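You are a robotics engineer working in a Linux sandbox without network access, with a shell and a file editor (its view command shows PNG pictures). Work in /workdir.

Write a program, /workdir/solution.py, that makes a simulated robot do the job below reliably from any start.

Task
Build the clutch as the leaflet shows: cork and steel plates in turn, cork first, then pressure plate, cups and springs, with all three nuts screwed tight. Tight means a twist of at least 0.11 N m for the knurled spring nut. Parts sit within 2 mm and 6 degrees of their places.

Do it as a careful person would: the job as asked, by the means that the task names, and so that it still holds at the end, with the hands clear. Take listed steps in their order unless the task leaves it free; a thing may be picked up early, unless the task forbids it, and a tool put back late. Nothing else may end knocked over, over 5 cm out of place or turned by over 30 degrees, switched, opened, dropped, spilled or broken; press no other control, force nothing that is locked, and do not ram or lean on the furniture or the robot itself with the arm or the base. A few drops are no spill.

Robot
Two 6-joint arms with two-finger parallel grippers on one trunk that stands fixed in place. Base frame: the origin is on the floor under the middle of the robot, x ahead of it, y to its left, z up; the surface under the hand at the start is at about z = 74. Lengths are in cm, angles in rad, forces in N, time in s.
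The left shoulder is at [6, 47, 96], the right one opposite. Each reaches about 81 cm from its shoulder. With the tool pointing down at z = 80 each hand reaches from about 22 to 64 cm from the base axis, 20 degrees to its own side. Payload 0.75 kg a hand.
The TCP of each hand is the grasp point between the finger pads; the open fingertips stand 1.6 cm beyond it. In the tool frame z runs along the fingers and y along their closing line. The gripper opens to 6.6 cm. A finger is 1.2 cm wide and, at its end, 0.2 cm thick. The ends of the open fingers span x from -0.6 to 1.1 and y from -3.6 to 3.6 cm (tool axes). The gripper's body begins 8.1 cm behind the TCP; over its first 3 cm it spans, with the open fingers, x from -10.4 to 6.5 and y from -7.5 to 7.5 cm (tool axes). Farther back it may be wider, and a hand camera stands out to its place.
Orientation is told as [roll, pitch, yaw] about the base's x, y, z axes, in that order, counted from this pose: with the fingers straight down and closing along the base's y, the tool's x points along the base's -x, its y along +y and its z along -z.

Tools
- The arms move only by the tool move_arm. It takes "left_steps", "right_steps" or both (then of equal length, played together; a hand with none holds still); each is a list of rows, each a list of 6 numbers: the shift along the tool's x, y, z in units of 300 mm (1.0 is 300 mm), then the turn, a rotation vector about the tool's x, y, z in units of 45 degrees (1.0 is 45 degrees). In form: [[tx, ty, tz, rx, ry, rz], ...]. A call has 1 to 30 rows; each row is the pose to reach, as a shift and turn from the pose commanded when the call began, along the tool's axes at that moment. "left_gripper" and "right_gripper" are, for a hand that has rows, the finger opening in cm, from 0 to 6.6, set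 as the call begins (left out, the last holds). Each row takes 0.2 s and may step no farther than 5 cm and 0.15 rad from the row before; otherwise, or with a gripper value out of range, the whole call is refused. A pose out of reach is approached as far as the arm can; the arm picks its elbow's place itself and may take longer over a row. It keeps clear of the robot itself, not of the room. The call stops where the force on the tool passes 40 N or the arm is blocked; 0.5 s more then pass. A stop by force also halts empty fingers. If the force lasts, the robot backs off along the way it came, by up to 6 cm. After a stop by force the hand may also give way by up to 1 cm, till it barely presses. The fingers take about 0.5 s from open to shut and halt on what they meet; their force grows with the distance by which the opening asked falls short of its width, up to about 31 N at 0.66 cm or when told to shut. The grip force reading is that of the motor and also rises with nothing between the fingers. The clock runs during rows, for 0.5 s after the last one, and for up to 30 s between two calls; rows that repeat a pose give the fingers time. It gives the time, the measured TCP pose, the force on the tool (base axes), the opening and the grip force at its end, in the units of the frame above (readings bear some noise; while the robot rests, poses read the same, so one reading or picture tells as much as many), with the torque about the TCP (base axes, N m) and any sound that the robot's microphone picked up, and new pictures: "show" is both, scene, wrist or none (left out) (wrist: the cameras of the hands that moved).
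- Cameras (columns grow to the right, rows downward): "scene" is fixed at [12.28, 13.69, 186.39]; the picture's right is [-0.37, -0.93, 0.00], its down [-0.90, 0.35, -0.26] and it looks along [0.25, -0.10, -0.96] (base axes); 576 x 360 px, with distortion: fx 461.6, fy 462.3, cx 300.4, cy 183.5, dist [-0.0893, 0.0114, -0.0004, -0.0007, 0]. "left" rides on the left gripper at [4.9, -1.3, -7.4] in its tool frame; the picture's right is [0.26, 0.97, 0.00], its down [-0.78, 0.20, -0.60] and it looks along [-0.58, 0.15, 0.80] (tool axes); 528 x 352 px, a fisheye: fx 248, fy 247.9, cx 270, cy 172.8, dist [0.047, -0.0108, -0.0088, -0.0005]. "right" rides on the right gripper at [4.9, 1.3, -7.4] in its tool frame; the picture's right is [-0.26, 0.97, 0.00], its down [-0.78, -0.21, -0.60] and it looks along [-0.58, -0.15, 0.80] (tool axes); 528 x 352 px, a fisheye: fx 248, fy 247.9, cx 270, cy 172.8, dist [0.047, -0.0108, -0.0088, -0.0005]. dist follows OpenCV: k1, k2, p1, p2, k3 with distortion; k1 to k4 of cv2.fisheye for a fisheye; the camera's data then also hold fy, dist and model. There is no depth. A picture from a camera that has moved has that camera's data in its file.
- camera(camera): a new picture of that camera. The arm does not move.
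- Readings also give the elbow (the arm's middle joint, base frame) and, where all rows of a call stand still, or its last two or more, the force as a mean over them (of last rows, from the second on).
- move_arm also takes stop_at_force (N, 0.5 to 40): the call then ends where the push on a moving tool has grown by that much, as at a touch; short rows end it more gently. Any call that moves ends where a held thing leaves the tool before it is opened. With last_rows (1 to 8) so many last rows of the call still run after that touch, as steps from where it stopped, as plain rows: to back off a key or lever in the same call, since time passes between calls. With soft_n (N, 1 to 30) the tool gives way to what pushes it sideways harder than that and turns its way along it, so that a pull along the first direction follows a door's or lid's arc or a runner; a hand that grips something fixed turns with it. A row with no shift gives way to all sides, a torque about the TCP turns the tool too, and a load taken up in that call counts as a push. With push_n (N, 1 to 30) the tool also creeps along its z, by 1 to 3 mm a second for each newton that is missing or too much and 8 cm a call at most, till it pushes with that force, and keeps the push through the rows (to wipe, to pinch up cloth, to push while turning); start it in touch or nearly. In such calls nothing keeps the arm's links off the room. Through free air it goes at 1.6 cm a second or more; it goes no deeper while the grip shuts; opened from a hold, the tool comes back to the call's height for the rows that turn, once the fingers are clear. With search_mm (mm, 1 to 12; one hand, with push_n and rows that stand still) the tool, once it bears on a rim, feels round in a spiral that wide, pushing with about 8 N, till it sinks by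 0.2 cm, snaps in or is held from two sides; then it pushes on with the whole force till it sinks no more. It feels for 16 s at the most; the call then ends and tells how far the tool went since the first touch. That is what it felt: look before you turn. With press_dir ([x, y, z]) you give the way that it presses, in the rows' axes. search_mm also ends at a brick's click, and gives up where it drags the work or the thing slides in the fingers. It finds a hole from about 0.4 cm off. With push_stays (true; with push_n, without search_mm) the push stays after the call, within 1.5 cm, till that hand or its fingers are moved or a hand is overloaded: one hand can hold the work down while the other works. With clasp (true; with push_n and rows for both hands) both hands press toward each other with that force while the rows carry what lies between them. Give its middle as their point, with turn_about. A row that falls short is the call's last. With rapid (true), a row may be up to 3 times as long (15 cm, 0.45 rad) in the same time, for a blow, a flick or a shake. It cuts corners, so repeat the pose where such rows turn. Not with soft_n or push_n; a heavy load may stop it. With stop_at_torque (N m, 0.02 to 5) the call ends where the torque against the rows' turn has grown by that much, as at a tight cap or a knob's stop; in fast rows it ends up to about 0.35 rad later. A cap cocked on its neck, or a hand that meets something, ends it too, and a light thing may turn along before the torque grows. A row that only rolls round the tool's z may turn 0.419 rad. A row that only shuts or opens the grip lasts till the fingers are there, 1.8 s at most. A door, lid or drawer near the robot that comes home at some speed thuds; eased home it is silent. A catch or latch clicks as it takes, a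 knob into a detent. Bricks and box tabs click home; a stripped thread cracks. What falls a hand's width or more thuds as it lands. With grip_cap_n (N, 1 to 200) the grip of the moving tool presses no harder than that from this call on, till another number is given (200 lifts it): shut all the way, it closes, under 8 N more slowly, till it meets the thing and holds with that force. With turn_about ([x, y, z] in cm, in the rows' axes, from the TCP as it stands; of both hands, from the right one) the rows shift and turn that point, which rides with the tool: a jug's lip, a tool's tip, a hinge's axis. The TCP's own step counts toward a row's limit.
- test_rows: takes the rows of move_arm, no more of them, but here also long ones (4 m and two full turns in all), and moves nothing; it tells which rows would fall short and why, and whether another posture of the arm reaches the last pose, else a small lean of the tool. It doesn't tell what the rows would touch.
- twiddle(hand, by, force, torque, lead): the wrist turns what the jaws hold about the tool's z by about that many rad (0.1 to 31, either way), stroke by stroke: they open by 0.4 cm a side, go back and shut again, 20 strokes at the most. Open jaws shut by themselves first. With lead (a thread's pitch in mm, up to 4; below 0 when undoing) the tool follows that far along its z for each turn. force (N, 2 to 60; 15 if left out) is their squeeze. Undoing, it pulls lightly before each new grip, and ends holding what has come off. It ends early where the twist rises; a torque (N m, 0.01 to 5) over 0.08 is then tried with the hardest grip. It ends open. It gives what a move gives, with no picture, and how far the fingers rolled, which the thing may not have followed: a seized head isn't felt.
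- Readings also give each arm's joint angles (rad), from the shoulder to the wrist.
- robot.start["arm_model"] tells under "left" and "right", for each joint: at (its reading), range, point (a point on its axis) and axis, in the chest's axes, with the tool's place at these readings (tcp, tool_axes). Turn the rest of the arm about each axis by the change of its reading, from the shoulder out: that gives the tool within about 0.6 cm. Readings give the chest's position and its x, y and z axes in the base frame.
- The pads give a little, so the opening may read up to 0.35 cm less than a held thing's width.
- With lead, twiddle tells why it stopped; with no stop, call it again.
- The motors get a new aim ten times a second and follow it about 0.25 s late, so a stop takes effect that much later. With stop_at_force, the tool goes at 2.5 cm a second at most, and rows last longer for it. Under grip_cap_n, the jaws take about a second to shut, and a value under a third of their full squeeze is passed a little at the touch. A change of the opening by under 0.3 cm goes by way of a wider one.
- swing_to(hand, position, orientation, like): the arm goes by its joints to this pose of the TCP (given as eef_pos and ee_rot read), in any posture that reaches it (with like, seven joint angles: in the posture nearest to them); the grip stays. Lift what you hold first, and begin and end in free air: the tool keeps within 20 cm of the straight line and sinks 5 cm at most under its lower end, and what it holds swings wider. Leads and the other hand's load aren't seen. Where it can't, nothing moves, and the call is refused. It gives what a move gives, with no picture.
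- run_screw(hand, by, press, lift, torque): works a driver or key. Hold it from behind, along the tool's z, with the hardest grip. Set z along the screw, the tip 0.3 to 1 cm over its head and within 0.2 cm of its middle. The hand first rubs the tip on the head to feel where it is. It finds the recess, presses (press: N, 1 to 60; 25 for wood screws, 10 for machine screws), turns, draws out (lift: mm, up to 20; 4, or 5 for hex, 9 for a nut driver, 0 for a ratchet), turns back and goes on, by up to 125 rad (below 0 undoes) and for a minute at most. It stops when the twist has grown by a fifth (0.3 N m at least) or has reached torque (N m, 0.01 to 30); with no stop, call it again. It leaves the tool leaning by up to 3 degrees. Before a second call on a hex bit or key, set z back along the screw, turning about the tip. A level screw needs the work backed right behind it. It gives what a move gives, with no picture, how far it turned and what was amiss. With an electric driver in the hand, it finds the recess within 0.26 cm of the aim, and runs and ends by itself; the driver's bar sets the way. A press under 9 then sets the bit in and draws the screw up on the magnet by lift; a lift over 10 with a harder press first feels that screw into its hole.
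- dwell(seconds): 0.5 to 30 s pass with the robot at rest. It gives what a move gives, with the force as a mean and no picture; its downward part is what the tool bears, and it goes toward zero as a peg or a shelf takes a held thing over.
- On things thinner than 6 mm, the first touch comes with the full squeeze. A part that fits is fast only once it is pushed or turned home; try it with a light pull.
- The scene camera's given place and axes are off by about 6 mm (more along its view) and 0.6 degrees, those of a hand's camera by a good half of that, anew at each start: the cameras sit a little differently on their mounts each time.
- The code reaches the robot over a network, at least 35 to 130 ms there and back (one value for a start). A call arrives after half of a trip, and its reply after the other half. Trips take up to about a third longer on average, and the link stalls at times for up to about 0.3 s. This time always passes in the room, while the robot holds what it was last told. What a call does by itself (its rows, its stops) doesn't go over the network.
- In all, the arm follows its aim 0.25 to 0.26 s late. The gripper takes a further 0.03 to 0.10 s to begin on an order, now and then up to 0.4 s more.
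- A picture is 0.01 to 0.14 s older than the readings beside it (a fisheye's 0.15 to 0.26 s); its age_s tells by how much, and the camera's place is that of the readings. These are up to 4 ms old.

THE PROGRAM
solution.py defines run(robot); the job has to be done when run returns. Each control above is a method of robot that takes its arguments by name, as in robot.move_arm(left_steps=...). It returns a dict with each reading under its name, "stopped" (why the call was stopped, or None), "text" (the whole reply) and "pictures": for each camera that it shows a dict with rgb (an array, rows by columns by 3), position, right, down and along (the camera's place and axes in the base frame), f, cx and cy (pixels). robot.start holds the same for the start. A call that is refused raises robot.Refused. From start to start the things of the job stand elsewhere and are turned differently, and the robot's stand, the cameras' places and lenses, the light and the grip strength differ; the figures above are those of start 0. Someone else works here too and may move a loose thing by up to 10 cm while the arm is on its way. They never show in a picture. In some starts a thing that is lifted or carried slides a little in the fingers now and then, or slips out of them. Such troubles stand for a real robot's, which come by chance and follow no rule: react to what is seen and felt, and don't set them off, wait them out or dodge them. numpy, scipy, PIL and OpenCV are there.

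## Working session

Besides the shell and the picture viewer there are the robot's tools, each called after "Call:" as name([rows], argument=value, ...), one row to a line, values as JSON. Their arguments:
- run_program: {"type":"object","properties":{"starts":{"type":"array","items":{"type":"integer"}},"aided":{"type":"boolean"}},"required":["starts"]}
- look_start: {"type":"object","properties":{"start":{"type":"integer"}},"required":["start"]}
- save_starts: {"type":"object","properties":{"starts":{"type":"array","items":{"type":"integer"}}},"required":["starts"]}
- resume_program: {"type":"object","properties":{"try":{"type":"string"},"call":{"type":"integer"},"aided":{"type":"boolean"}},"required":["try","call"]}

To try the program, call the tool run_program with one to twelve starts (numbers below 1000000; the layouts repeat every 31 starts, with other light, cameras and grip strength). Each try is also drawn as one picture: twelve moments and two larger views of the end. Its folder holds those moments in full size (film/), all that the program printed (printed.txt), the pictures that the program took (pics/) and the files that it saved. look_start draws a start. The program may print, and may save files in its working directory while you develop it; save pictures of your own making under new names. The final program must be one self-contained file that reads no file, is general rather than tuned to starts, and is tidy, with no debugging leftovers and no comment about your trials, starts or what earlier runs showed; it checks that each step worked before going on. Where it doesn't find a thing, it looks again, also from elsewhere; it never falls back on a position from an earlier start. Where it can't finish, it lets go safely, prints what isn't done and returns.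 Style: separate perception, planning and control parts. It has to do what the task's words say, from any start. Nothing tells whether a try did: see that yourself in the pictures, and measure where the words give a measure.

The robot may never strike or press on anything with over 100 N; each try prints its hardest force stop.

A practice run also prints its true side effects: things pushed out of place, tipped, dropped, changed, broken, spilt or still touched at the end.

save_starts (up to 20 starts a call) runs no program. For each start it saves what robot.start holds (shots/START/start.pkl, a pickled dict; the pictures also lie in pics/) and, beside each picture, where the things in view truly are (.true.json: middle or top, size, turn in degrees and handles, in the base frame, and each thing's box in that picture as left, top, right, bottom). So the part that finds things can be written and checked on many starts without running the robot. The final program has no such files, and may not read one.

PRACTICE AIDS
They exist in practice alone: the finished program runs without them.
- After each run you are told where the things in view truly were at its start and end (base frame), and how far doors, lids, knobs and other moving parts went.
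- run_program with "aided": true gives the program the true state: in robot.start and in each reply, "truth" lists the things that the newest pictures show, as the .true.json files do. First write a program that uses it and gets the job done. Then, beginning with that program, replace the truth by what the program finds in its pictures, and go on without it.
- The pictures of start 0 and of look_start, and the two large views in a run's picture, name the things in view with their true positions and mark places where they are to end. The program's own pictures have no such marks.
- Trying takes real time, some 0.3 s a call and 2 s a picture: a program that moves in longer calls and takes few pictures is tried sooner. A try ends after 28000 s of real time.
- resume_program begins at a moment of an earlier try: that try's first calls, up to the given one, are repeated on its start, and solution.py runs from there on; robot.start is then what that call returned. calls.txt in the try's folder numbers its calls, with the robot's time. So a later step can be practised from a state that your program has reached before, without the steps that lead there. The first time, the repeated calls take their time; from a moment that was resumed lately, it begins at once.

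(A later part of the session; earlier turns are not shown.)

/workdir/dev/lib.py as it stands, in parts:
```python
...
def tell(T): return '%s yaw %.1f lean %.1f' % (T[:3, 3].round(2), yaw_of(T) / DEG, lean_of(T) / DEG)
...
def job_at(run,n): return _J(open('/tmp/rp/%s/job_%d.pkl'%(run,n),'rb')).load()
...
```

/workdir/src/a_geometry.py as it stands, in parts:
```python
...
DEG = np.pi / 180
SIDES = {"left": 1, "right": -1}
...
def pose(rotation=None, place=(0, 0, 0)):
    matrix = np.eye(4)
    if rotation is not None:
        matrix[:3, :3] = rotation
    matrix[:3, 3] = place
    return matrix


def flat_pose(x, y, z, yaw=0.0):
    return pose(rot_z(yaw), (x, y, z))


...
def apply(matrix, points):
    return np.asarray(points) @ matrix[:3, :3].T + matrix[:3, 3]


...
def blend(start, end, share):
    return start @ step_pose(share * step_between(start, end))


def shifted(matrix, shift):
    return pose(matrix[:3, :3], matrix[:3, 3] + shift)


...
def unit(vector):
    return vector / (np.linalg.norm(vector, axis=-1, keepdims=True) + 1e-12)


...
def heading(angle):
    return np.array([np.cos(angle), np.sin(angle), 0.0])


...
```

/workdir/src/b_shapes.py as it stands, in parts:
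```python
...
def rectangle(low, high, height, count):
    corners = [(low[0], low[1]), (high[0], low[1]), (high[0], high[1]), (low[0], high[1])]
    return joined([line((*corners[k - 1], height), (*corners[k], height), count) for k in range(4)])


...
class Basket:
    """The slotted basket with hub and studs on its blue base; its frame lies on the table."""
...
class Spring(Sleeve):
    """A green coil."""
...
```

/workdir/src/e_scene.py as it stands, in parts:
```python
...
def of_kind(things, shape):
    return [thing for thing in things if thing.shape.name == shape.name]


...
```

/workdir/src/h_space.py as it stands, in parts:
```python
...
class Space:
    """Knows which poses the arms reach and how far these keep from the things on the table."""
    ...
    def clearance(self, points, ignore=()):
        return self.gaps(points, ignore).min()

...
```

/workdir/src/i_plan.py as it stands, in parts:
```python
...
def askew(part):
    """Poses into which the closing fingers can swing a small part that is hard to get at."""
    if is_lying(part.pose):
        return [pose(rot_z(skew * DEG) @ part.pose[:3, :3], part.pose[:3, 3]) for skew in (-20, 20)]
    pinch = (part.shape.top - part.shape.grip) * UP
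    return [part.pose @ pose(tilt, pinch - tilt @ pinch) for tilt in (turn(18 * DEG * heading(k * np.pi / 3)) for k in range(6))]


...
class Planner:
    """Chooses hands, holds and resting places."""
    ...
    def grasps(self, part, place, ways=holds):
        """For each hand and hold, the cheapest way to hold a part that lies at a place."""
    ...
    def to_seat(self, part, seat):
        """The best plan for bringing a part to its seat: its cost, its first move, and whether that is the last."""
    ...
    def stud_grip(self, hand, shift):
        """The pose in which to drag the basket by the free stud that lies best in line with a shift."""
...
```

```bash
cd /workdir; awk -F'[][]' '$2>=376 && $2<=425' runs/031_start326/notes.txt | cut -c1-190; cat src/k_arm.py
```

```text
[376]     edge -1.58 [ 0.07 -0.07 -0.14 -0.  ]
[377]     edge -0.37 [ 0.09 -0.04  0.05  0.01]
[377] lowered [ 0.09 -0.04 -0.07  0.01]
[378]     edge -0.17 [-0.05 -0.02  0.08 -0.  ]
[378] held [ 0.    0.01 -0.   -0.07 -0.34  0.  ] 0.43 52 gap 1.17 [50.5  15.46 82.68] yaw -30.4 lean 0.5 ('TRUE', [50.5, 15.9, 82.6], 141.0, 1)
[378]   basket 0.57 166 [51.55 13.61 73.98] yaw -90.2 lean 0.3 ('TRUE', [51.5, 14.0, 78.3], -90.0, 0)
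[378]   in basket [-1.81 -1.03  8.71] yaw 59.8 lean 0.2
[378] lined [-0.04  0.02  0.07  0.  ]
[379]     edge -0.95 [-0.02 -0.03  0.06  0.  ]
[380]     edge -0.19 [-0.04 -0.01  0.01  0.  ]
[380] lowered [-0.04 -0.01 -0.05  0.  ]
[381] opened 1.72 from 1.17
[382]   basket 0.54 224 [51.5  13.54 74.02] yaw -90.6 lean 0.4 ('TRUE', [51.5, 14.0, 78.3], -90.0, 0)
[382]   seat fits [0.26 0.3  0.32 0.11 0.11 0.16 0.09 0.08 0.09 0.1  0.06]
[382]   seat fit [-1.95 -1.09  6.55] yaw 0.0 lean 0.5 0.43 74
[382]    fill 0.49
[382] LAID spring hang 0.41 [-1.95 -1.09  6.55] yaw 0.0 lean 0.5 want [-1.83 -1.05  6.15] yaw 0.0 lean 0.0 ('TRUE', [50.5, 15.9, 80.2], 140.0, 0) ('TRUE', [51.5, 14.0, 78.3], -90.0, 0)
[382] SEAT spring sim 892 real 1539
[382] MOVE spring inf None None True [63.77  5.86 75.45] yaw 0.0 lean 0.2
[382] MAKE ROOM ('left', array([-1.88,  1.88,  0.  ]))
[383]   basket 0.52 229 [51.49 13.54 73.99] yaw -90.5 lean 0.4 ('TRUE', [51.5, 14.0, 78.3], -90.0, 0)
[385]     edge 0.00 [ 0.04 -0.03 -0.   -0.  ]
[386]     edge -2.60 [ 0.11  0.03 -0.01 -0.  ]
[387]     edge -0.27 [ 0.18 -0.04  0.29  0.  ]
[388] haul 0.00 of 0.00 [0. 0. 0.] 0.027471836976651582 [1.8, -1.7, 0.1] 1.12
[389] STOPPED stopped in row 7 (left hand): the held thing left the tool; the commanded pose is now the measured one
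[390] SETBACK a part slipped out of the fingers
[392] basket [51.38 13.5  74.33] yaw -90.3 lean 0.7 0.540101276602129
[392] MOVE spring inf None None True [63.77  5.86 75.45] yaw 0.0 lean 0.2
[392] MAKE ROOM ('left', array([-1.77,  1.23,  0.  ]))
[393]   basket 0.56 196 [51.49 13.54 73.98] yaw -90.7 lean 0.3 ('TRUE', [51.5, 14.0, 78.3], -90.0, 0)
[395]     edge -2.38 [-0.06 -0.04  0.01 -0.  ]
[396]     edge -0.26 [-0.03  0.08  0.1  -0.  ]
[397] haul 0.00 of 0.00 [0. 0. 0.] -0.0025574240300742447 [0.9, 0.5, -0.6] 0.54
[398] haul 0.67 of 1.50 [-0.49  0.46  0.08] -0.0025574240300742447 [18.7, -12.1, -6.0] 0.54
[399] haul 2.06 of 2.99 [-1.56  1.35  0.16] -0.0025574240300742447 [20.3, -12.5, -5.5] 0.54
[403] basket [50.25 14.58 74.3 ] yaw -84.4 lean 0.4 0.5106469756343274
[403] MOVE spring inf None None True [63.77  5.86 75.45] yaw 0.0 lean 0.2
[403] MAKE ROOM None
[403] SETBACK the spring cannot be taken from where it seems to lie
[411] suspect spring 0.08 [63.8   4.78 75.4 ] yaw 0.0 lean 0.0
[412] identify spring [63.65  5.98 75.47] yaw -0.0 lean 0.1 0.62 100 ('TRUE', [63.7, 6.5, 75.5], -176.0, 0)
[412]    there spring 0.62 0.54 0.93
[414] identify spring [63.68  5.98 75.53] yaw -0.0 lean 0.1 0.59 100 ('TRUE', [63.7, 6.5, 75.5], -176.0, 0)
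[414]    there spring 0.59 0.47 0.97
[414] identify spring [63.62  5.84 75.44] yaw -0.0 lean 0.1 0.57 100 ('TRUE', [63.7, 6.5, 75.5], -176.0, 0)
[414]    there spring 0.57 0.48 0.87
[414]    there spring 0.62 0.53 0.93
[414]    there spring 0.60 0.48 0.97
[414]    there spring 0.56 0.49 0.87
[414] MOVE spring inf None None True [63.65  5.98 75.47] yaw -0.0 lean 0.1
[414] MAKE ROOM None
[414] SETBACK the spring cannot be taken from where it seems to lie
[424] suspect spring 0.07 [63.8   4.78 75.4 ] yaw 0.0 lean 0.0
[425] identify spring [63.71  5.98 75.44] yaw -0.0 lean 0.2 0.65 100 ('TRUE', [63.7, 6.5, 75.5], -176.0, 0)
[425]    there spring 0.65 0.57 0.95
# --------------------------------------------------------------------------
# Control: one arm
# --------------------------------------------------------------------------

class Arm:
    """Moves one hand to true poses.

    A joint follows its aim only once that lies beyond the joint's friction (PLAY) and its
    sag, so the aims are led by that much; `slack` is where each aim lies within the play.
    """

    PLAY = np.array([2.5, 5.0, 5.0, 1.5, 1.5, 4.0]) * 1e-3
    LOADED_PLAY = np.array([0.0, 0.011, 0.0, 0.0, 0.0, 0.0])
    LIGHT = np.array([0, 0, 0, 1, 1, 1])
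    SAG = np.array([-0.022, -0.02, 0.0])
    ROW_SHIFT, ROW_TURN, MOST_ROWS = 4.0, 0.13, 30
    HAUL_LEAD, BLOCKING_FORCE = 0.003, 12.0

    def __init__(self, robot, hand, calibration):
        self.robot, self.hand, self.calibration = robot, hand, calibration
        self.linkage = calibration.linkage[hand]
        self.slack, self.lag = np.zeros(6), np.zeros(6)
        self.read(robot.start)

    def read(self, reply):
        self.joints = self.linkage.joints(read_tool(reply, self.hand))
        self.gap, self.squeeze = reply[self.hand + "_finger_gap"], reply[self.hand + "_finger_force"]
        self.force, self.torque = (np.array(reply[self.hand + name]) for name in ("_contact_force", "_wrist_torque"))
        self.reply = reply

    def tool(self):
        return self.calibration.tool(self.hand, self.joints)

    def joints_for(self, tool):
        return self.calibration.joints(self.hand, tool, 0.15)

    def holds(self, width):
        """Whether something of about this width keeps the shut fingers apart."""
        return max(width - 0.8, 0.5) < self.gap < width + 0.4

    def play(self, joints):
        return self.PLAY + self.LOADED_PLAY * self.linkage.levers(joints)[0]

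    def aim(self, joints, slack):
        aim = joints + slack
        aim[Calibration.SAGGING] += self.SAG * self.linkage.levers(joints)
        return aim

    def aims(self, path):
        """The poses to command for passing through joint readings, and the readings and slack at the end."""
        slack, before = self.slack * self.LIGHT, self.joints
        poses = [self.linkage.forward(self.aim(self.joints, self.slack))]
        for joints in path:
            moving = np.abs(joints - before) > 4e-4
            slack = np.where(moving, self.play(joints) * np.sign(joints - before), slack)
            before = np.where(moving, joints, before)
            last, following = poses[-1], self.linkage.forward(self.aim(before, slack))
            step = step_between(last, following)
            count = 1 + int(max(np.linalg.norm(step[:3]) / 4.9, np.linalg.norm(step[3:]) / 0.147))
            poses += [blend(last, following, (k + 1) / count) for k in range(count)]
        return poses, before, slack

    def send(self, steps, gap=None, **options):
        """Plays steps from the commanded pose, in cm and rad along the tool's axes."""
        rows = [list(np.r_[step[:3] / 30, step[3:] / (np.pi / 4)]) for step in np.array(steps, float)]
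        if gap is not None:
            options[self.hand + "_gripper"] = float(np.clip(gap, 0, 6.6))
        try:
            self.read(self.robot.move_arm(**{self.hand + "_steps": rows}, **options))
        except self.robot.Refused as refusal:
            raise Setback("a move was refused: %s" % refusal) from refusal

    def follow(self, path, gap=None, rest=0, **options):
        """Passes through joint readings, one a row, and stays at the last for `rest` more rows."""
        poses, joints, slack = self.aims(path)
        if len(poses) - 1 + rest > self.MOST_ROWS:
            part = min(len(path) * 2 // 3, self.MOST_ROWS - 4)
            self.follow(path[:part], gap, **{**options, "show": "none"})
            return self.follow(path[part:], None, rest, **options)
        before, play = self.joints, self.play(joints)
        self.send([step_between(poses[0], aim) for aim in poses[1:] + poses[-1:] * rest], gap, **options)
        self.lag = slack + joints - self.joints
        driven = (np.abs(slack) > 0.9 * play) & (np.abs(self.joints - before) > 1.5e-3)
        self.slack = np.clip(self.lag, -play, play)
        self.slack += 0.6 * driven * (slack - self.slack)
        self.heed_stop()

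    def heed_block(self):
        """Notes that the last move fell short because the hand met something."""
        self.slack = self.lag

    def heed_stop(self):
        """A stop puts the aims where the joints are; any but the asked one on torque is a setback."""
        if self.reply["stopped"]:
            self.slack = self.joints - self.aim(self.joints, 0)
            if "left the tool" in self.reply["stopped"]:
                raise Slip("a part slipped out of the fingers")
            if "torque grew" not in self.reply["stopped"]:
                raise Setback(self.reply["stopped"])

    def roll(self, angle, pivot, stride=0.4, **options):
        """Turns the wrist alone, about a line along the fingers; this shakes the other joints to their aims."""
        count = 1 + int(abs(angle) / stride)
        self.send([np.r_[0, 0, 0, 0, 0, angle * (k + 1) / count] for k in range(count)],
                  turn_about=[float(pivot[0]), float(pivot[1]), 0.0], **options)
        self.slack = self.slack * np.exp(-(angle / 3) ** 2)
        self.slack[5] = np.sign(angle) * self.PLAY[5]
        self.heed_stop()

    def swivel(self, angle, pivot, press=0.0, **options):
        """Turns the hand slowly clockwise about the vertical through a riding point, aiming lower by `press`."""
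        shares, tool = np.linspace(0, 1, 2 + int(abs(angle) / 0.07))[1:], raised(self.tool(), -press)
        self.follow([self.joints_for(swivelled(tool, pivot, share * angle)) for share in shares], **options)

    def stir(self, tool, point, shifts, radii):
        """Circles a riding point about its place by the wrist, while the arm takes that place through shifts."""
        start, path = raised(self.tool(), self.miss(tool, point)[2]), []
        for k, (shift, radius) in enumerate(zip(shifts, radii)):
            path.append(self.nudged(self.joints_for(shifted(start, shift)), shifted(tool, shift + radius * heading(k)), point))
        self.follow(path)
        self.heed_block()

    def rows_for(self, start, end, stride):
        step = step_between(start, end)
        return 1 + int(max(np.linalg.norm(step[:3]) / stride, np.linalg.norm(step[3:]) / self.ROW_TURN))

    def glide(self, tool, stride=2.0, **options):
        """Goes straight to a pose."""
        start = self.tool()
        count = self.rows_for(start, tool, stride)
        self.follow([self.joints_for(blend(start, tool, (k + 1) / count)) for k in range(count)], **options)

    def travel(self, waypoints, **options):
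        """Goes through joint readings, easing in and out."""
        corners = np.array([self.joints] + list(waypoints))
        fine = np.concatenate([np.linspace(a, b, 20, endpoint=False) for a, b in zip(corners, corners[1:])]
                              + [corners[-1:]])
        tools = [self.linkage.forward(joints) for joints in fine]
        steps = np.array([step_between(a, b) for a, b in zip(tools, tools[1:])])
        costs = np.maximum(np.linalg.norm(steps[:, :3], axis=1) / self.ROW_SHIFT,
                           np.linalg.norm(steps[:, 3:], axis=1) / self.ROW_TURN) + 1e-9
        progress = np.r_[0, np.cumsum(costs)]
        count = int(progress[-1] + 3)
        pace = np.minimum(np.minimum(np.arange(count), np.arange(count)[::-1]) * 0.35 + 0.3, 1.0)
        marks = np.cumsum(pace) / pace.sum() * progress[-1]
        self.follow(np.array([np.interp(marks, progress, column) for column in fine.T]).T, **options)

    def miss(self, tool, point):
        """How far a point that rides with the tool is from where a pose would put it, and the turn about the vertical."""
        return self.miss_at(self.joints, tool, point)

    def miss_at(self, joints, tool, point):
        now = self.calibration.tool(self.hand, joints)
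        return np.r_[apply(tool, point) - apply(now, point), turn_vector(tool[:3, :3] @ now[:3, :3].T)[2]]

    def nudged(self, joints, tool, point):
        """Joint readings with the wrist so changed that a riding point is over its place."""
        joints = joints.copy()
        for _ in range(2):
            axes, pivots = (rows[3:] for rows in self.linkage.axes(joints + self.calibration.offsets(self.hand, joints)))
            answer = np.c_[np.cross(axes, apply(tool, point) - pivots)[:, :2], axes[:, 2]].T
            joints[3:] += np.linalg.solve(answer, self.miss_at(joints, tool, point)[[0, 1, 3]])
        return joints

    def edge(self, tool, point, stride=1.0, **options):
        """Brings a riding point to its place: the height by the arm, the rest by the wrist, which has little play."""
        rise = self.miss(tool, point)[2]
        joints = self.nudged(self.joints_for(raised(self.tool(), rise)) if abs(rise) > 0.12 else self.joints, tool, point)
        count = 1 + int(max(abs(rise) / stride, np.abs(joints - self.joints).max() / self.ROW_TURN))
        self.follow(np.linspace(self.joints, joints, count + 1)[1:], **options)
        note('    edge %.2f' % rise, self.miss(tool, point))

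    def descend(self, tool, point):
        """Lowers a riding point to its place in ever shorter steps; tells whether nothing stopped it short."""
        shortfall, surplus, blocked = 0.0, np.zeros(6), False
        for _ in range(5):
            left = -self.miss(tool, point)[2]
            if left < 0.13 or blocked:
                break
            aim = raised(tool, min(0.25 * left, 0.35) * (left > 0.2))
            self.edge(aim, point, 0.4)
            shortfall += max(-self.miss(aim, point)[2], 0)
            surplus += self.lag - self.slack
            blocked = shortfall > 0.7 or self.force[2] > self.BLOCKING_FORCE
        if blocked:
            self.slack = self.slack + surplus
        return self.miss(tool, point)[2] > -0.3

    def haul(self, shift):
        """Draws the basket along by aiming ever farther beyond it, most of all with the soft first joint; then eases off."""
        start, way, length, aimed = self.tool(), unit(shift), np.linalg.norm(shift), 0.0
        lead = np.r_[self.HAUL_LEAD * np.cross(start[:3, 3] - self.linkage.shoulder, way)[2], np.zeros(5)]
        for _ in range(8):
            done = (self.tool() - start)[:3, 3] @ way
            note('haul %.2f of %.2f' % (done, aimed), (self.tool() - start)[:3, 3], lead[0], self.reply[self.hand + '_contact_force'], self.gap)
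            if done > length - 0.3 or aimed > done + 3:
                break
            marks = np.linspace(aimed, aimed + min(length - done, 1.5), 7)[1:]
            self.follow([self.joints_for(shifted(start, mark * way)) + min(mark, 1) * lead for mark in marks], rest=1)
            self.heed_block()
            aimed = marks[-1]
        self.glide(shifted(self.tool(), -0.1 * way), rest=2)

    def alight(self, tool, point, within):
        """Comes down to a pose in free air, from above again if it sank too far."""
        for _ in range(3):
            self.descend(tool, point)
            self.settle(tool, point, 0.1, 2)
            if self.miss(tool, point)[2] < within:
                return
            self.edge(raised(tool, 0.1), point, 0.4)

    def settle(self, tool, point, within=0.07, tries=4):
        """Corrects the hand till the readings put a riding point over its place."""
        for _ in range(tries):
            miss = self.miss(tool, point)
            if np.hypot(miss[0], miss[1]) < within and abs(miss[3]) < 0.012:
                return
            self.edge(raised(tool, -miss[2]), point)

    def grip(self, gap, **options):
        self.follow([self.joints], gap, rest=2, **options)

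    def shot(self):
        """The picture of the last reply."""
        return Shot(self.hand, self.joints, self.gap, self.reply["pictures"][self.hand])
```

```bash
cd /workdir/dev; cat > w3.py <<'E'
from p1 import *
job=job_at('031_start326',402);sc=job.scene;sp=Space(sc);pl=Planner(sc,sp)
part=of_kind(sc.parts,Spring())[0]
sc.basket.pose=flat_pose(50.25,14.58,74,-84.4*DEG)
print(sc.basket_dragged,[ (p.shape.name,p.pose[:3,3].round(1)) for p in sc.parts],[tell(t.pose) for t in sc.trays.values()])
for place in [part.pose]+askew(part):
    g=pl.grasps(part,place)
    print(place[:3,2].round(2),{(k[0][0],round(m.hold.lean/DEG)):round(m.cost,1) for k,m in g.items()})
t=time.time();p=pl.to_seat(part,job.open_seats[0]);print(p.cost,p.last,time.time()-t)
self=pl
basket=sc.basket
place, home = basket.pose, shifted(basket.pose, -self.scene.basket_dragged)
rim = rectangle((-Basket.base_x, -Basket.base_y), (Basket.base_x, Basket.base_y), 1.0, 20)[0]
needed = min(0.5, self.space.clearance(apply(place, rim), [basket]) - 0.1)
print('needed',needed)
for distance, k in itertools.product((0.65 * self.MOST_DRAG, self.MOST_DRAG), range(24)):
    goal = shifted(home, distance * heading(k * np.pi / 12))
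    shift = goal[:3, 3] - place[:3, 3]
    levers = {hand: abs(np.cross(place[:3, 3] - arm.shoulder, unit(shift))[2]) for hand, arm in self.space.calibration.linkage.items()}
    cl=min(self.space.clearance(apply(blend(place, goal, share), rim), [basket]) for share in (0.5, 1))
    basket.pose = blend(place, goal, 0.9)
    costs = [move.cost for move in self.grasps(part, part.pose).values()]
    basket.pose = place
    if costs: print(distance,k*15,shift.round(1),{h:round(l) for h,l in levers.items()},'%.2f'%cl,np.round(costs,1), [pl.stud_grip(h,shift) is not None for h in SIDES])
E
python3 w3.py; grep -n "class Basket" -A75 ../src/b_shapes.py | head -120
```

```text
[-1.76  3.52  0.  ] [('spring', array([63.8,  5.9, 75.4])), ('nut', array([47.5,  1.2, 74.8])), ('nut', array([37.2, 13.2, 74.8])), ('nut', array([41.3, 13.7, 74.8]))] ['[48.69 44.13 74.  ] yaw -0.5 lean 0.0', '[ 47.08 -19.49  74.  ] yaw 6.9 lean 0.0']
[0. 0. 1.] {}
[ 0.   -0.31  0.95] {}
[ 0.27 -0.15  0.95] {}
[0.27 0.16 0.95] {('l', 42): np.float64(2.9)}
[0.   0.31 0.95] {('l', 30): np.float64(3.9)}
[-0.27  0.16  0.95] {}
[-0.27 -0.15  0.95] {}
5.1116560240741435 False 9.049438953399658
needed 0.5
2.665 150 [-0.6 -2.2  0. ] {'left': 51, 'right': 28} 0.73 [2.1] [True, False]
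2.665 165 [-0.8 -2.8  0. ] {'left': 52, 'right': 25} 0.38 [2.1 2.3] [True, False]
2.665 180 [-0.9 -3.5  0. ] {'left': 51, 'right': 27} 0.22 [2.7 1.5] [True, False]
2.665 195 [-0.8 -4.2  0. ] {'left': 50, 'right': 32} 0.24 [2.2] [True, False]
4.1 120 [-0.3  0.   0. ] {'left': 28, 'right': 66} 1.00 [2.] [True, False]
4.1 135 [-1.1 -0.6  0. ] {'left': 50, 'right': 33} 0.28 [2.  0.7] [True, False]
4.1 150 [-1.8 -1.5  0. ] {'left': 53, 'right': 20} -0.41 [1.4 1.9 0.5] [True, False]
4.1 165 [-2.2 -2.5  0. ] {'left': 55, 'right': 8} -0.30 [1.4 1.9 0.5] [True, False]
4.1 180 [-2.3 -3.5  0. ] {'left': 55, 'right': 3} -0.24 [1.4 1.9 0.5] [True, False]
4.1 195 [-2.2 -4.6  0. ] {'left': 54, 'right': 13} -0.25 [1.4 1.9 0.5] [True, False]
4.1 210 [-1.8 -5.6  0. ] {'left': 52, 'right': 23} -0.56 [1.4 2.  0.5] [True, False]
4.1 225 [-1.1 -6.4  0. ] {'left': 49, 'right': 33} -0.27 [1.4 0.5] [True, False]
4.1 240 [-0.3 -7.1  0. ] {'left': 46, 'right': 42} -0.40 [2.3 2.2] [True, False]
318:class Basket:
319-    """The slotted basket with hub and studs on its blue base; its frame lies on the table."""
320-
321-    name, symmetry, size = "clutch basket", 1, 12.0
322-    base_x, base_y, base_top = 7.6, 6.8, 1.5
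323-    gear, floor = 6.4, 4.2
324-    wall_inner, wall_outer, wall_top, wall_shoulder = 5.21, 5.6, 6.73, 6.6
325-    slot_half_width, slot_mouth = 0.66, 0.95
326-    hub_inner, hub_outer, hub_top, hub_ribs = 3.03, 3.3, 5.95, 3.62
327-    stud, stud_circle, stud_top, first_stud = 0.25, 2.11, 8.6, np.pi / 2
328-
329-    def __init__(self):
330-        self.mounted = []
331-
332-    @property
333-    def level(self):
334-        """The height of the plates put in so far."""
335-        return max([self.floor] + [part.pose[2, 3] for part in self.mounted if isinstance(part.shape, Plate)])
336-
337-    def studs(self):
338-        return np.array([self.stud_circle * heading(self.first_stud + k * 2 * np.pi / 3)[:2] for k in range(3)])
339-
340-    def outline(self):
341-        return joined([arc(self.wall_outer, 0, 60), arc(self.wall_inner, 0, 40)])
342-
343-    def hulls(self):
344-        base = itertools.product((-self.base_x, self.base_x), (-self.base_y, self.base_y), (0, self.base_top))
345-        return [np.array(list(base)), np.concatenate([arc(radius, height, 12)[0] for radius, height in (
346-            (self.gear + 0.2, 2), (self.wall_outer + 0.2, self.wall_top), (self.stud_circle + 0.5, self.stud_top))])]
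347-
348-    def off_slot(self, points):
349-        """How far points lie from the middle of the nearest slot."""
350-        angle = wrap(np.arctan2(points[..., 1], points[..., 0]), np.pi / 3)
351-        return np.abs(np.hypot(points[..., 0], points[..., 1]) * np.sin(angle))
352-
353-    def foot_distance(self, points):
354-        return np.minimum(box_distance(points, (-self.base_x, -self.base_y, 0), (self.base_x, self.base_y, self.base_top)),
355-                          cylinder_distance(points, self.gear + 0.2, 0, self.floor))
356-
357-    def distance(self, points):
358-        """A rough distance, for a hand that passes by."""
359-        return np.minimum.reduce([self.foot_distance(points), cylinder_distance(points, self.wall_outer, 0, self.wall_top),
360-                                  cylinder_distance(points, self.stud_circle + 0.8, 0, self.stud_top + 0.5)])
361-
362-    def close_distance(self, points, but=None):
363-        """The distance for fingers that reach in; `but` leaves out one stud with what is on it."""
364-        radius = np.hypot(points[:, 0], points[:, 1])
365-        wall = np.maximum.reduce([cylinder_distance(points, self.wall_outer, 0, self.wall_top),
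366-                                  self.wall_inner - radius, self.slot_half_width + 0.1 - self.off_slot(points)])
367-        hub = np.maximum(cylinder_distance(points, self.hub_outer, 0, self.hub_top), self.hub_inner - radius)
368-        others = [centre for k, centre in enumerate(self.studs()) if k != but]
369-        studs = [cylinder_distance(points - (*centre, 0), self.stud, 0, self.stud_top) for centre in others]
370-        parts = [part.shape.distance(apply(inverse(part.pose), points)) for part in self.mounted
371-                 if but is None or np.hypot(*(part.pose[:2, 3] - self.studs()[but])) > 1]
372-        return np.minimum.reduce([wall, hub, self.foot_distance(points)] + studs + parts)
373-
374-    def stud_edges(self, eye, lowest):
375-        pieces = []
376-        for centre in self.studs():
377-            pieces += [flanks(eye, self.stud, lowest, self.stud_top - 0.2, 8, centre),
378-                       arc(self.stud, self.stud_top, 8, centre=centre)]
379-        return joined(pieces)
380-
381-    def wall_edges(self):
382-        mouth, half = self.slot_mouth / self.wall_outer + 0.02, self.slot_half_width
383-        sector = [arc(self.wall_outer, self.wall_top, 20, mouth, np.pi / 3 - mouth),
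384-                  arc(self.wall_inner, self.wall_shoulder, 8, mouth, np.pi / 3 - mouth)]
385-        for radius, y in itertools.product((self.wall_inner, self.wall_outer), (-half, half)):
386-            x = np.sqrt(radius ** 2 - y ** 2)
387-            sector.append(line((x, y, self.floor + 0.1), (x, y, self.wall_shoulder - 0.1), 6))
388-        return repeated(sector, 6)
389-
390-    def solid(self, points):
391-        radius, height = np.hypot(points[..., 0], points[..., 1]), points[..., 2]
392-        top = np.interp(radius, (self.wall_inner, self.wall_outer), (self.wall_shoulder, self.wall_top))
393-        wall = ((radius > self.wall_inner + 0.02) & (radius < self.wall_outer - 0.02)
```

```bash
cd /workdir/dev; cat w1.py w2.py; sed -n '/^class Sleeve/,/^class Basket/p' ../src/b_shapes.py; cat ../src/o_nut.py
```

```text
from lib import *
SH={c.name:c for c in(CorkPlate,SteelPlate,PressurePlate,Cup,Spring,Nut)}
def records(pat,kinds=None,names=None):
    for p in sorted(glob.glob('/tmp/rp/%s/calls.pkl'%pat)):
        run=p.split('/')[-2];L=read_log(run)
        for r in pickle.load(open(p,'rb')):
            if kinds and r['kind'] not in kinds or names and r['name'] not in names: continue
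            n,h=r['key'];d=L[n][2]['pictures'][h];pic=Picture(d,r['camera']);pic.free=np.unpackbits(r['free']).reshape(pic.free.shape)
            sc=Scene.__new__(Scene);b,m,t,parts,leaf=r['scene'];sc.basket=Thing(Basket(),b);sc.basket.shape.mounted=[Thing(SH[a](),P) for a,P in m]
            sc.trays={k:Thing(Tray(SIDES[k]),P) for k,P in t.items()};sc.parts=[Thing(SH[a](),P) for a,P in parts];sc.leaflet=Thing(Leaflet(),leaf)
            r.update(run=run,n=n,pic=pic,sc=sc,shape=SH[r['name']](),truth=L[n][2].get('truth',[]));yield r
from w1 import *
def green(pic,px): return tones_of(sample(pic.colour,px))[...,1]
ims=[]
for r in records('031_*',['seat_fit'],['spring','spring cup']):
    pic,sc=r['pic'],r['sc'];B=sc.basket.pose
    seat=flat_pose(*r['guess'][:2,3],6.15)
    # visible part: ring between the flange and the top
    pts=np.concatenate([arc(.55,h,24)[0] for h in np.arange(.5,1.5,.15)]);P=apply(B@seat,pts);px=pic.project(P);ok=pic.shows(px)
    red=green(pic,px[ok]) if ok.sum() else np.zeros(1)
    g=np.mean(red<-.2)
    # stray
    st=np.arange(-5,5.01,.15);G=np.array([(x,y,7.0) for x in st for y in st if np.hypot(x,y)<5]);px=pic.project(apply(B,G))
    p2=Picture.__new__(Picture);p2.__dict__.update(pic.__dict__);p2.free=pic.free.copy()
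    for T in [m.pose for m in sc.basket.shape.mounted if m.shape.name=='spring']+[seat]:
        p2.hide(apply(B@T,np.concatenate([arc(.95,h,12)[0] for h in(0,1.7)])),1)
    ok=p2.shows(px);stray=np.sum(green(pic,px[ok])<-.2)*.15**2
    print(r['run'][-3:],r['n'],r['name'][-6:],'res',None if r['result'] is None else r['result'][2,3].round(2),'green %.2f stray %.2f fill %.2f'%(g,stray,filling(pic,Spring(),B@seat)[0]))
class Sleeve(Part):
    """What cups, springs and nuts share: a round body with a bore; its frame lies at its middle.

    profile() gives the barrels (radius, low, high) that make the body and the circles (radius, height)
    that show on its outside; `tint` is the range of its redness and yellowness.
    """

    size, symmetry, close_look = 1.5, 0, 14
    most_hang, touch_radius = 0.7, 0.9

    @property
    def top(self):
        return self.length / 2

    @property
    def bottom(self):
        return -self.length / 2

    def rests(self):
        """The poses in which the part can stand or lie on a level at height zero."""
        ends = [pose(rot_x(flip), self.top * UP) for flip in ((0,) if self.reversible else (0, np.pi))]
        lying = rot_y(np.pi / 2 - (self.rim - self.radius) / (self.length - 0.2))
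        return ends + [pose(rot_z(yaw) @ lying, (self.rim + self.radius) / 2 * UP)
                       for yaw in np.arange(0, 180 if self.reversible else 360, 15) * DEG]

    def edges(self, eye):
        barrels, circles = self.profile()
        bearing = np.arctan2(eye[1], eye[0])
        points, tangents = joined([arc(radius, height, 28, bearing, bearing + 2 * np.pi) for radius, height in circles] + [
            flanks(eye, radius, low + 0.1, high - 0.1, int(6 * (high - low))) for radius, low, high in barrels
            if high - low > 0.4])
        probes = points[:, None] + np.arange(0.35, 1.8, 0.15)[:, None] ** 2 * unit(eye - points)[:, None]
        seen = np.min([cylinder_distance(probes, *barrel) for barrel in barrels], axis=(0, 2)) > -0.015
        upper = eye[2] > 0
        end, bore = (self.top, self.bore) if upper else (self.bottom, self.lower_bore)
        mouth = arc(bore, end, 24)
        hole = arc(self.lower_bore if upper else self.bore, -end + self.floor, 16)
        return joined([(points, tangents, seen), (*mouth, np.full(24, abs(eye[2]) > 0.25 * np.linalg.norm(eye))),
                       (*hole, np.hypot(*sight_at(hole[0], eye, end)[:, :2].T) < bore - 0.1)])

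    def distance(self, points):
        return cylinder_distance(points, self.rim, self.bottom, self.top)


class Cup(Sleeve):
    """A grey cup with a flange at its top and a hole in its floor."""

    name, reversible = "spring cup", False
    radius, rim, length, bore, lower_bore, bevel, flange, floor = 0.8, 1.045, 2.0, 0.735, 0.335, 0.08, 0.15, 0.12
    grip, drop = 0.1, 0.8
    tint = (-0.15, -0.12), (0.06, 0.1)

    def profile(self):
        return ([(self.radius, self.bottom + self.bevel, self.top), (self.rim, self.top - self.flange, self.top)],
                [(self.rim, self.top - 0.01), (self.radius - self.bevel, self.bottom)])


class Spring(Sleeve):
    """A green coil."""

    name, reversible = "spring", True
    radius, rim, length, bore, lower_bore, bevel, floor = 0.62, 0.62, 3.0, 0.475, 0.475, 0.12, 0.0
    grip, drop = 0.45, 1.3
    tint = (-2.0, 0.05), (-0.25, 0.7)

    def profile(self):
        high = self.top - self.bevel
        return [(self.radius, -high, high)], [(self.radius, high), (self.radius, -high)]


class Nut(Sleeve):
    """A brass nut: a knurled barrel over a plain collar."""

    name, reversible = "nut", False
    radius, rim, length, bore, lower_bore, bevel, floor = 0.73, 0.73, 1.6, 0.34, 0.34, 0.085, 0.0
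    collar, shoulder = 0.665, -0.255
    grip, drop, most_hang = 0.45, 0.0, np.inf
    tint = (0.1, 0.52), (0.55, 2.0)

    def profile(self):
        face = self.radius - self.bevel
        return ([(self.radius, self.shoulder, self.top - self.bevel), (self.collar, self.bottom, self.top)],
                [(face, self.top), (self.radius, self.shoulder), (self.collar, self.bottom)])


# --------------------------------------------------------------------------
# Control: screwing a nut on
# --------------------------------------------------------------------------

class NutRunner:
    """Starts a nut on its stud, runs it down by long rolls of the wrist and pulls it tight."""

    OPEN, LIFT = 2.6, 1.3
    TIGHT, PULL, AFTER_PULL = 0.112, 0.9, 0.4
    FREE_TURNS, TIGHT_TURNS, MOST_TURNS = 5.9, 7.2, 10

    def __init__(self, fitter):
        self.fitter, self.worker, self.scene, self.planner = fitter, fitter.worker, fitter.scene, fitter.planner
        self.turns = 0.0

    def catch(self, seat):
        """Stirs the held nut onto its stud and turns it; the thread has caught if the nut cannot be lifted then."""
        arm, foot = self.worker.arm, self.worker.load.foot()
        tool = self.fitter.over_seat(seat, Basket.stud_top - 0.3)
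        arm.descend(tool, foot)
        note('nut down', arm.miss(tool, foot))
        self.fitter.feel_in(tool)
        arm.swivel(Planner.FIRST_TURN, foot, 0.5)
        arm.heed_block()
        beside, tool = arm.miss(tool, foot)[2] > 0.75, arm.tool()
        note('nut turned', arm.miss(self.fitter.over_seat(seat, Basket.stud_top), foot), arm.torque)
        arm.glide(raised(tool, self.LIFT), 0.4, rest=1)
        note('nut lifted', arm.miss(tool, foot))
        if arm.miss(tool, foot)[2] < -0.5 * self.LIFT:
            return False
        arm.heed_block()
        arm.glide(tool)
        return not beside

    def start(self, seat):
        """Gets the held nut onto the thread of its stud."""
        fitter, self.turns = self.fitter, 0.0
        seat = fitter.bring(seat)
        for count in range(5):
            if count:
                fitter.back_off(seat, fitter.OVER_STUDS)
            if self.catch(seat):
                return fitter.leave(3.0)
        self.scene.basket_lost = True
        raise Setback("the nut's thread did not catch")

    def take_hold(self, seat, sweep, angle):
        """Shuts the fingers on the nut, with the wrist rolled by an angle from the middle of its stroke."""
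        worker, arm = self.worker, self.worker.arm

        def goal():
            return rolled(self.planner.nut_grip(arm.hand, seat, sweep), NUT_PINCH, angle)

        if np.linalg.norm(arm.miss(goal(), NUT_PINCH)[:3]) > 1.2:
            worker.go(raised(goal(), 3.0), gap=self.OPEN, **SEE)
        else:
            arm.grip(self.OPEN)
            arm.roll(arm.joints_for(goal())[5] - arm.joints[5], NUT_PINCH, show="wrist")
        note('  back', arm.miss(goal(), NUT_PINCH), true_near(Nut, self.scene.basket.pose @ seat.pose), true_near(Basket, self.scene.basket.pose))
        nut = Thing(seat.shape, self.scene.basket.pose @ seat.pose)
        if not self.scene.refit_basket(worker.picture(), [nut]) and arm.miss(goal(), NUT_PINCH)[2] < -1.2:
            self.scene.basket_lost = True
            raise Setback("the basket is not where it was")
        tool = goal()
        if arm.miss(tool, NUT_PINCH)[2] < -2:
            arm.glide(raised(tool, 1.8), 1.0)
            arm.settle(tool, NUT_PINCH, 0.15, 2)
        elif arm.tool()[:3, 2] @ tool[:3, 2] < np.cos(2.5 * DEG):
            arm.glide(tool, 1.0)
        for _ in range(2):
            if abs(arm.miss(tool, NUT_PINCH)[2]) > 0.25:
                arm.edge(tool, NUT_PINCH, 0.5)
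        arm.settle(tool, NUT_PINCH, 0.12, 2)
        arm.grip(0)
        note('  hold', arm.miss(tool, NUT_PINCH), 'gap', arm.gap, 'lean %.0f' % (180 - lean_of(tool) / DEG))
        if not 1.1 < arm.gap < 1.95:
            raise Setback("the fingers missed the nut on its stud")

    def spin(self, seat, most):
        """One long stroke of the wrist alone; gives its angle."""
        arm = self.worker.arm
        half = min(self.planner.nut_stroke(arm.hand, seat), most / 2)
        self.take_hold(seat, 0.0, -half)
        before = arm.joints[5]
        with suppress(Slip):
            arm.roll(2 * half, NUT_PINCH)
        note('spin %.2f of %.2f' % (arm.joints[5] - before, 2 * half), arm.reply['stopped'], arm.torque, arm.gap)
        return arm.joints[5] - before

    def pull(self, seat):
        """One short stroke truly about the stud, on till the pads slip; tells whether the twist was enough."""
        arm = self.worker.arm
        self.take_hold(seat, -(self.PULL + self.AFTER_PULL) / 2, 0.0)
        before = yaw_of(arm.tool() @ pose(DOWNWARD))
        tight = False
        with suppress(Slip):
            arm.swivel(self.PULL, NUT_PINCH, stop_at_torque=self.TIGHT)
            tight = bool(arm.reply["stopped"]) or arm.torque[2] > self.TIGHT
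            note('pull %.2f' % wrap(before - yaw_of(arm.tool() @ pose(DOWNWARD))), bool(arm.reply['stopped']), arm.torque, arm.gap)
            arm.swivel(self.AFTER_PULL, NUT_PINCH)
            tight = tight or arm.torque[2] > self.TIGHT
            note('after', arm.torque, arm.gap)
        return tight

    def enough_turns(self):
        return self.TIGHT_TURNS + np.interp(self.worker.arm.squeeze, (20, 30), (1.6, 0))

    def tighten(self, seat):
        """Turns a started nut till it was felt to be tight three times; tells whether it was.

        Each stroke in which the pads slip still takes the nut a little farther, so a weak grip gets more of them.
        """
        worker, tight = self.worker, 0
        worker.use(self.planner.nut_hand(seat))
        try:
            while self.turns < self.FREE_TURNS - 0.1:
                self.turns += self.spin(seat, 2 * np.pi * (self.FREE_TURNS - self.turns)) / (2 * np.pi)
                note('turns %.2f' % self.turns)
            while self.turns < (self.enough_turns() if tight >= 3 else self.MOST_TURNS):
                tight = tight + 1 if self.pull(seat) else max(tight - 0.5, 0)
                self.turns += (self.PULL + self.AFTER_PULL) / (2 * np.pi)
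                note('turns %.2f' % self.turns, tight)
        finally:
            worker.arm.grip(self.OPEN)
            worker.rise()
        note('NUT DONE', true_near(Nut, self.scene.basket.pose @ seat.pose), true_near(Basket, self.scene.basket.pose))
        return tight >= 3
```

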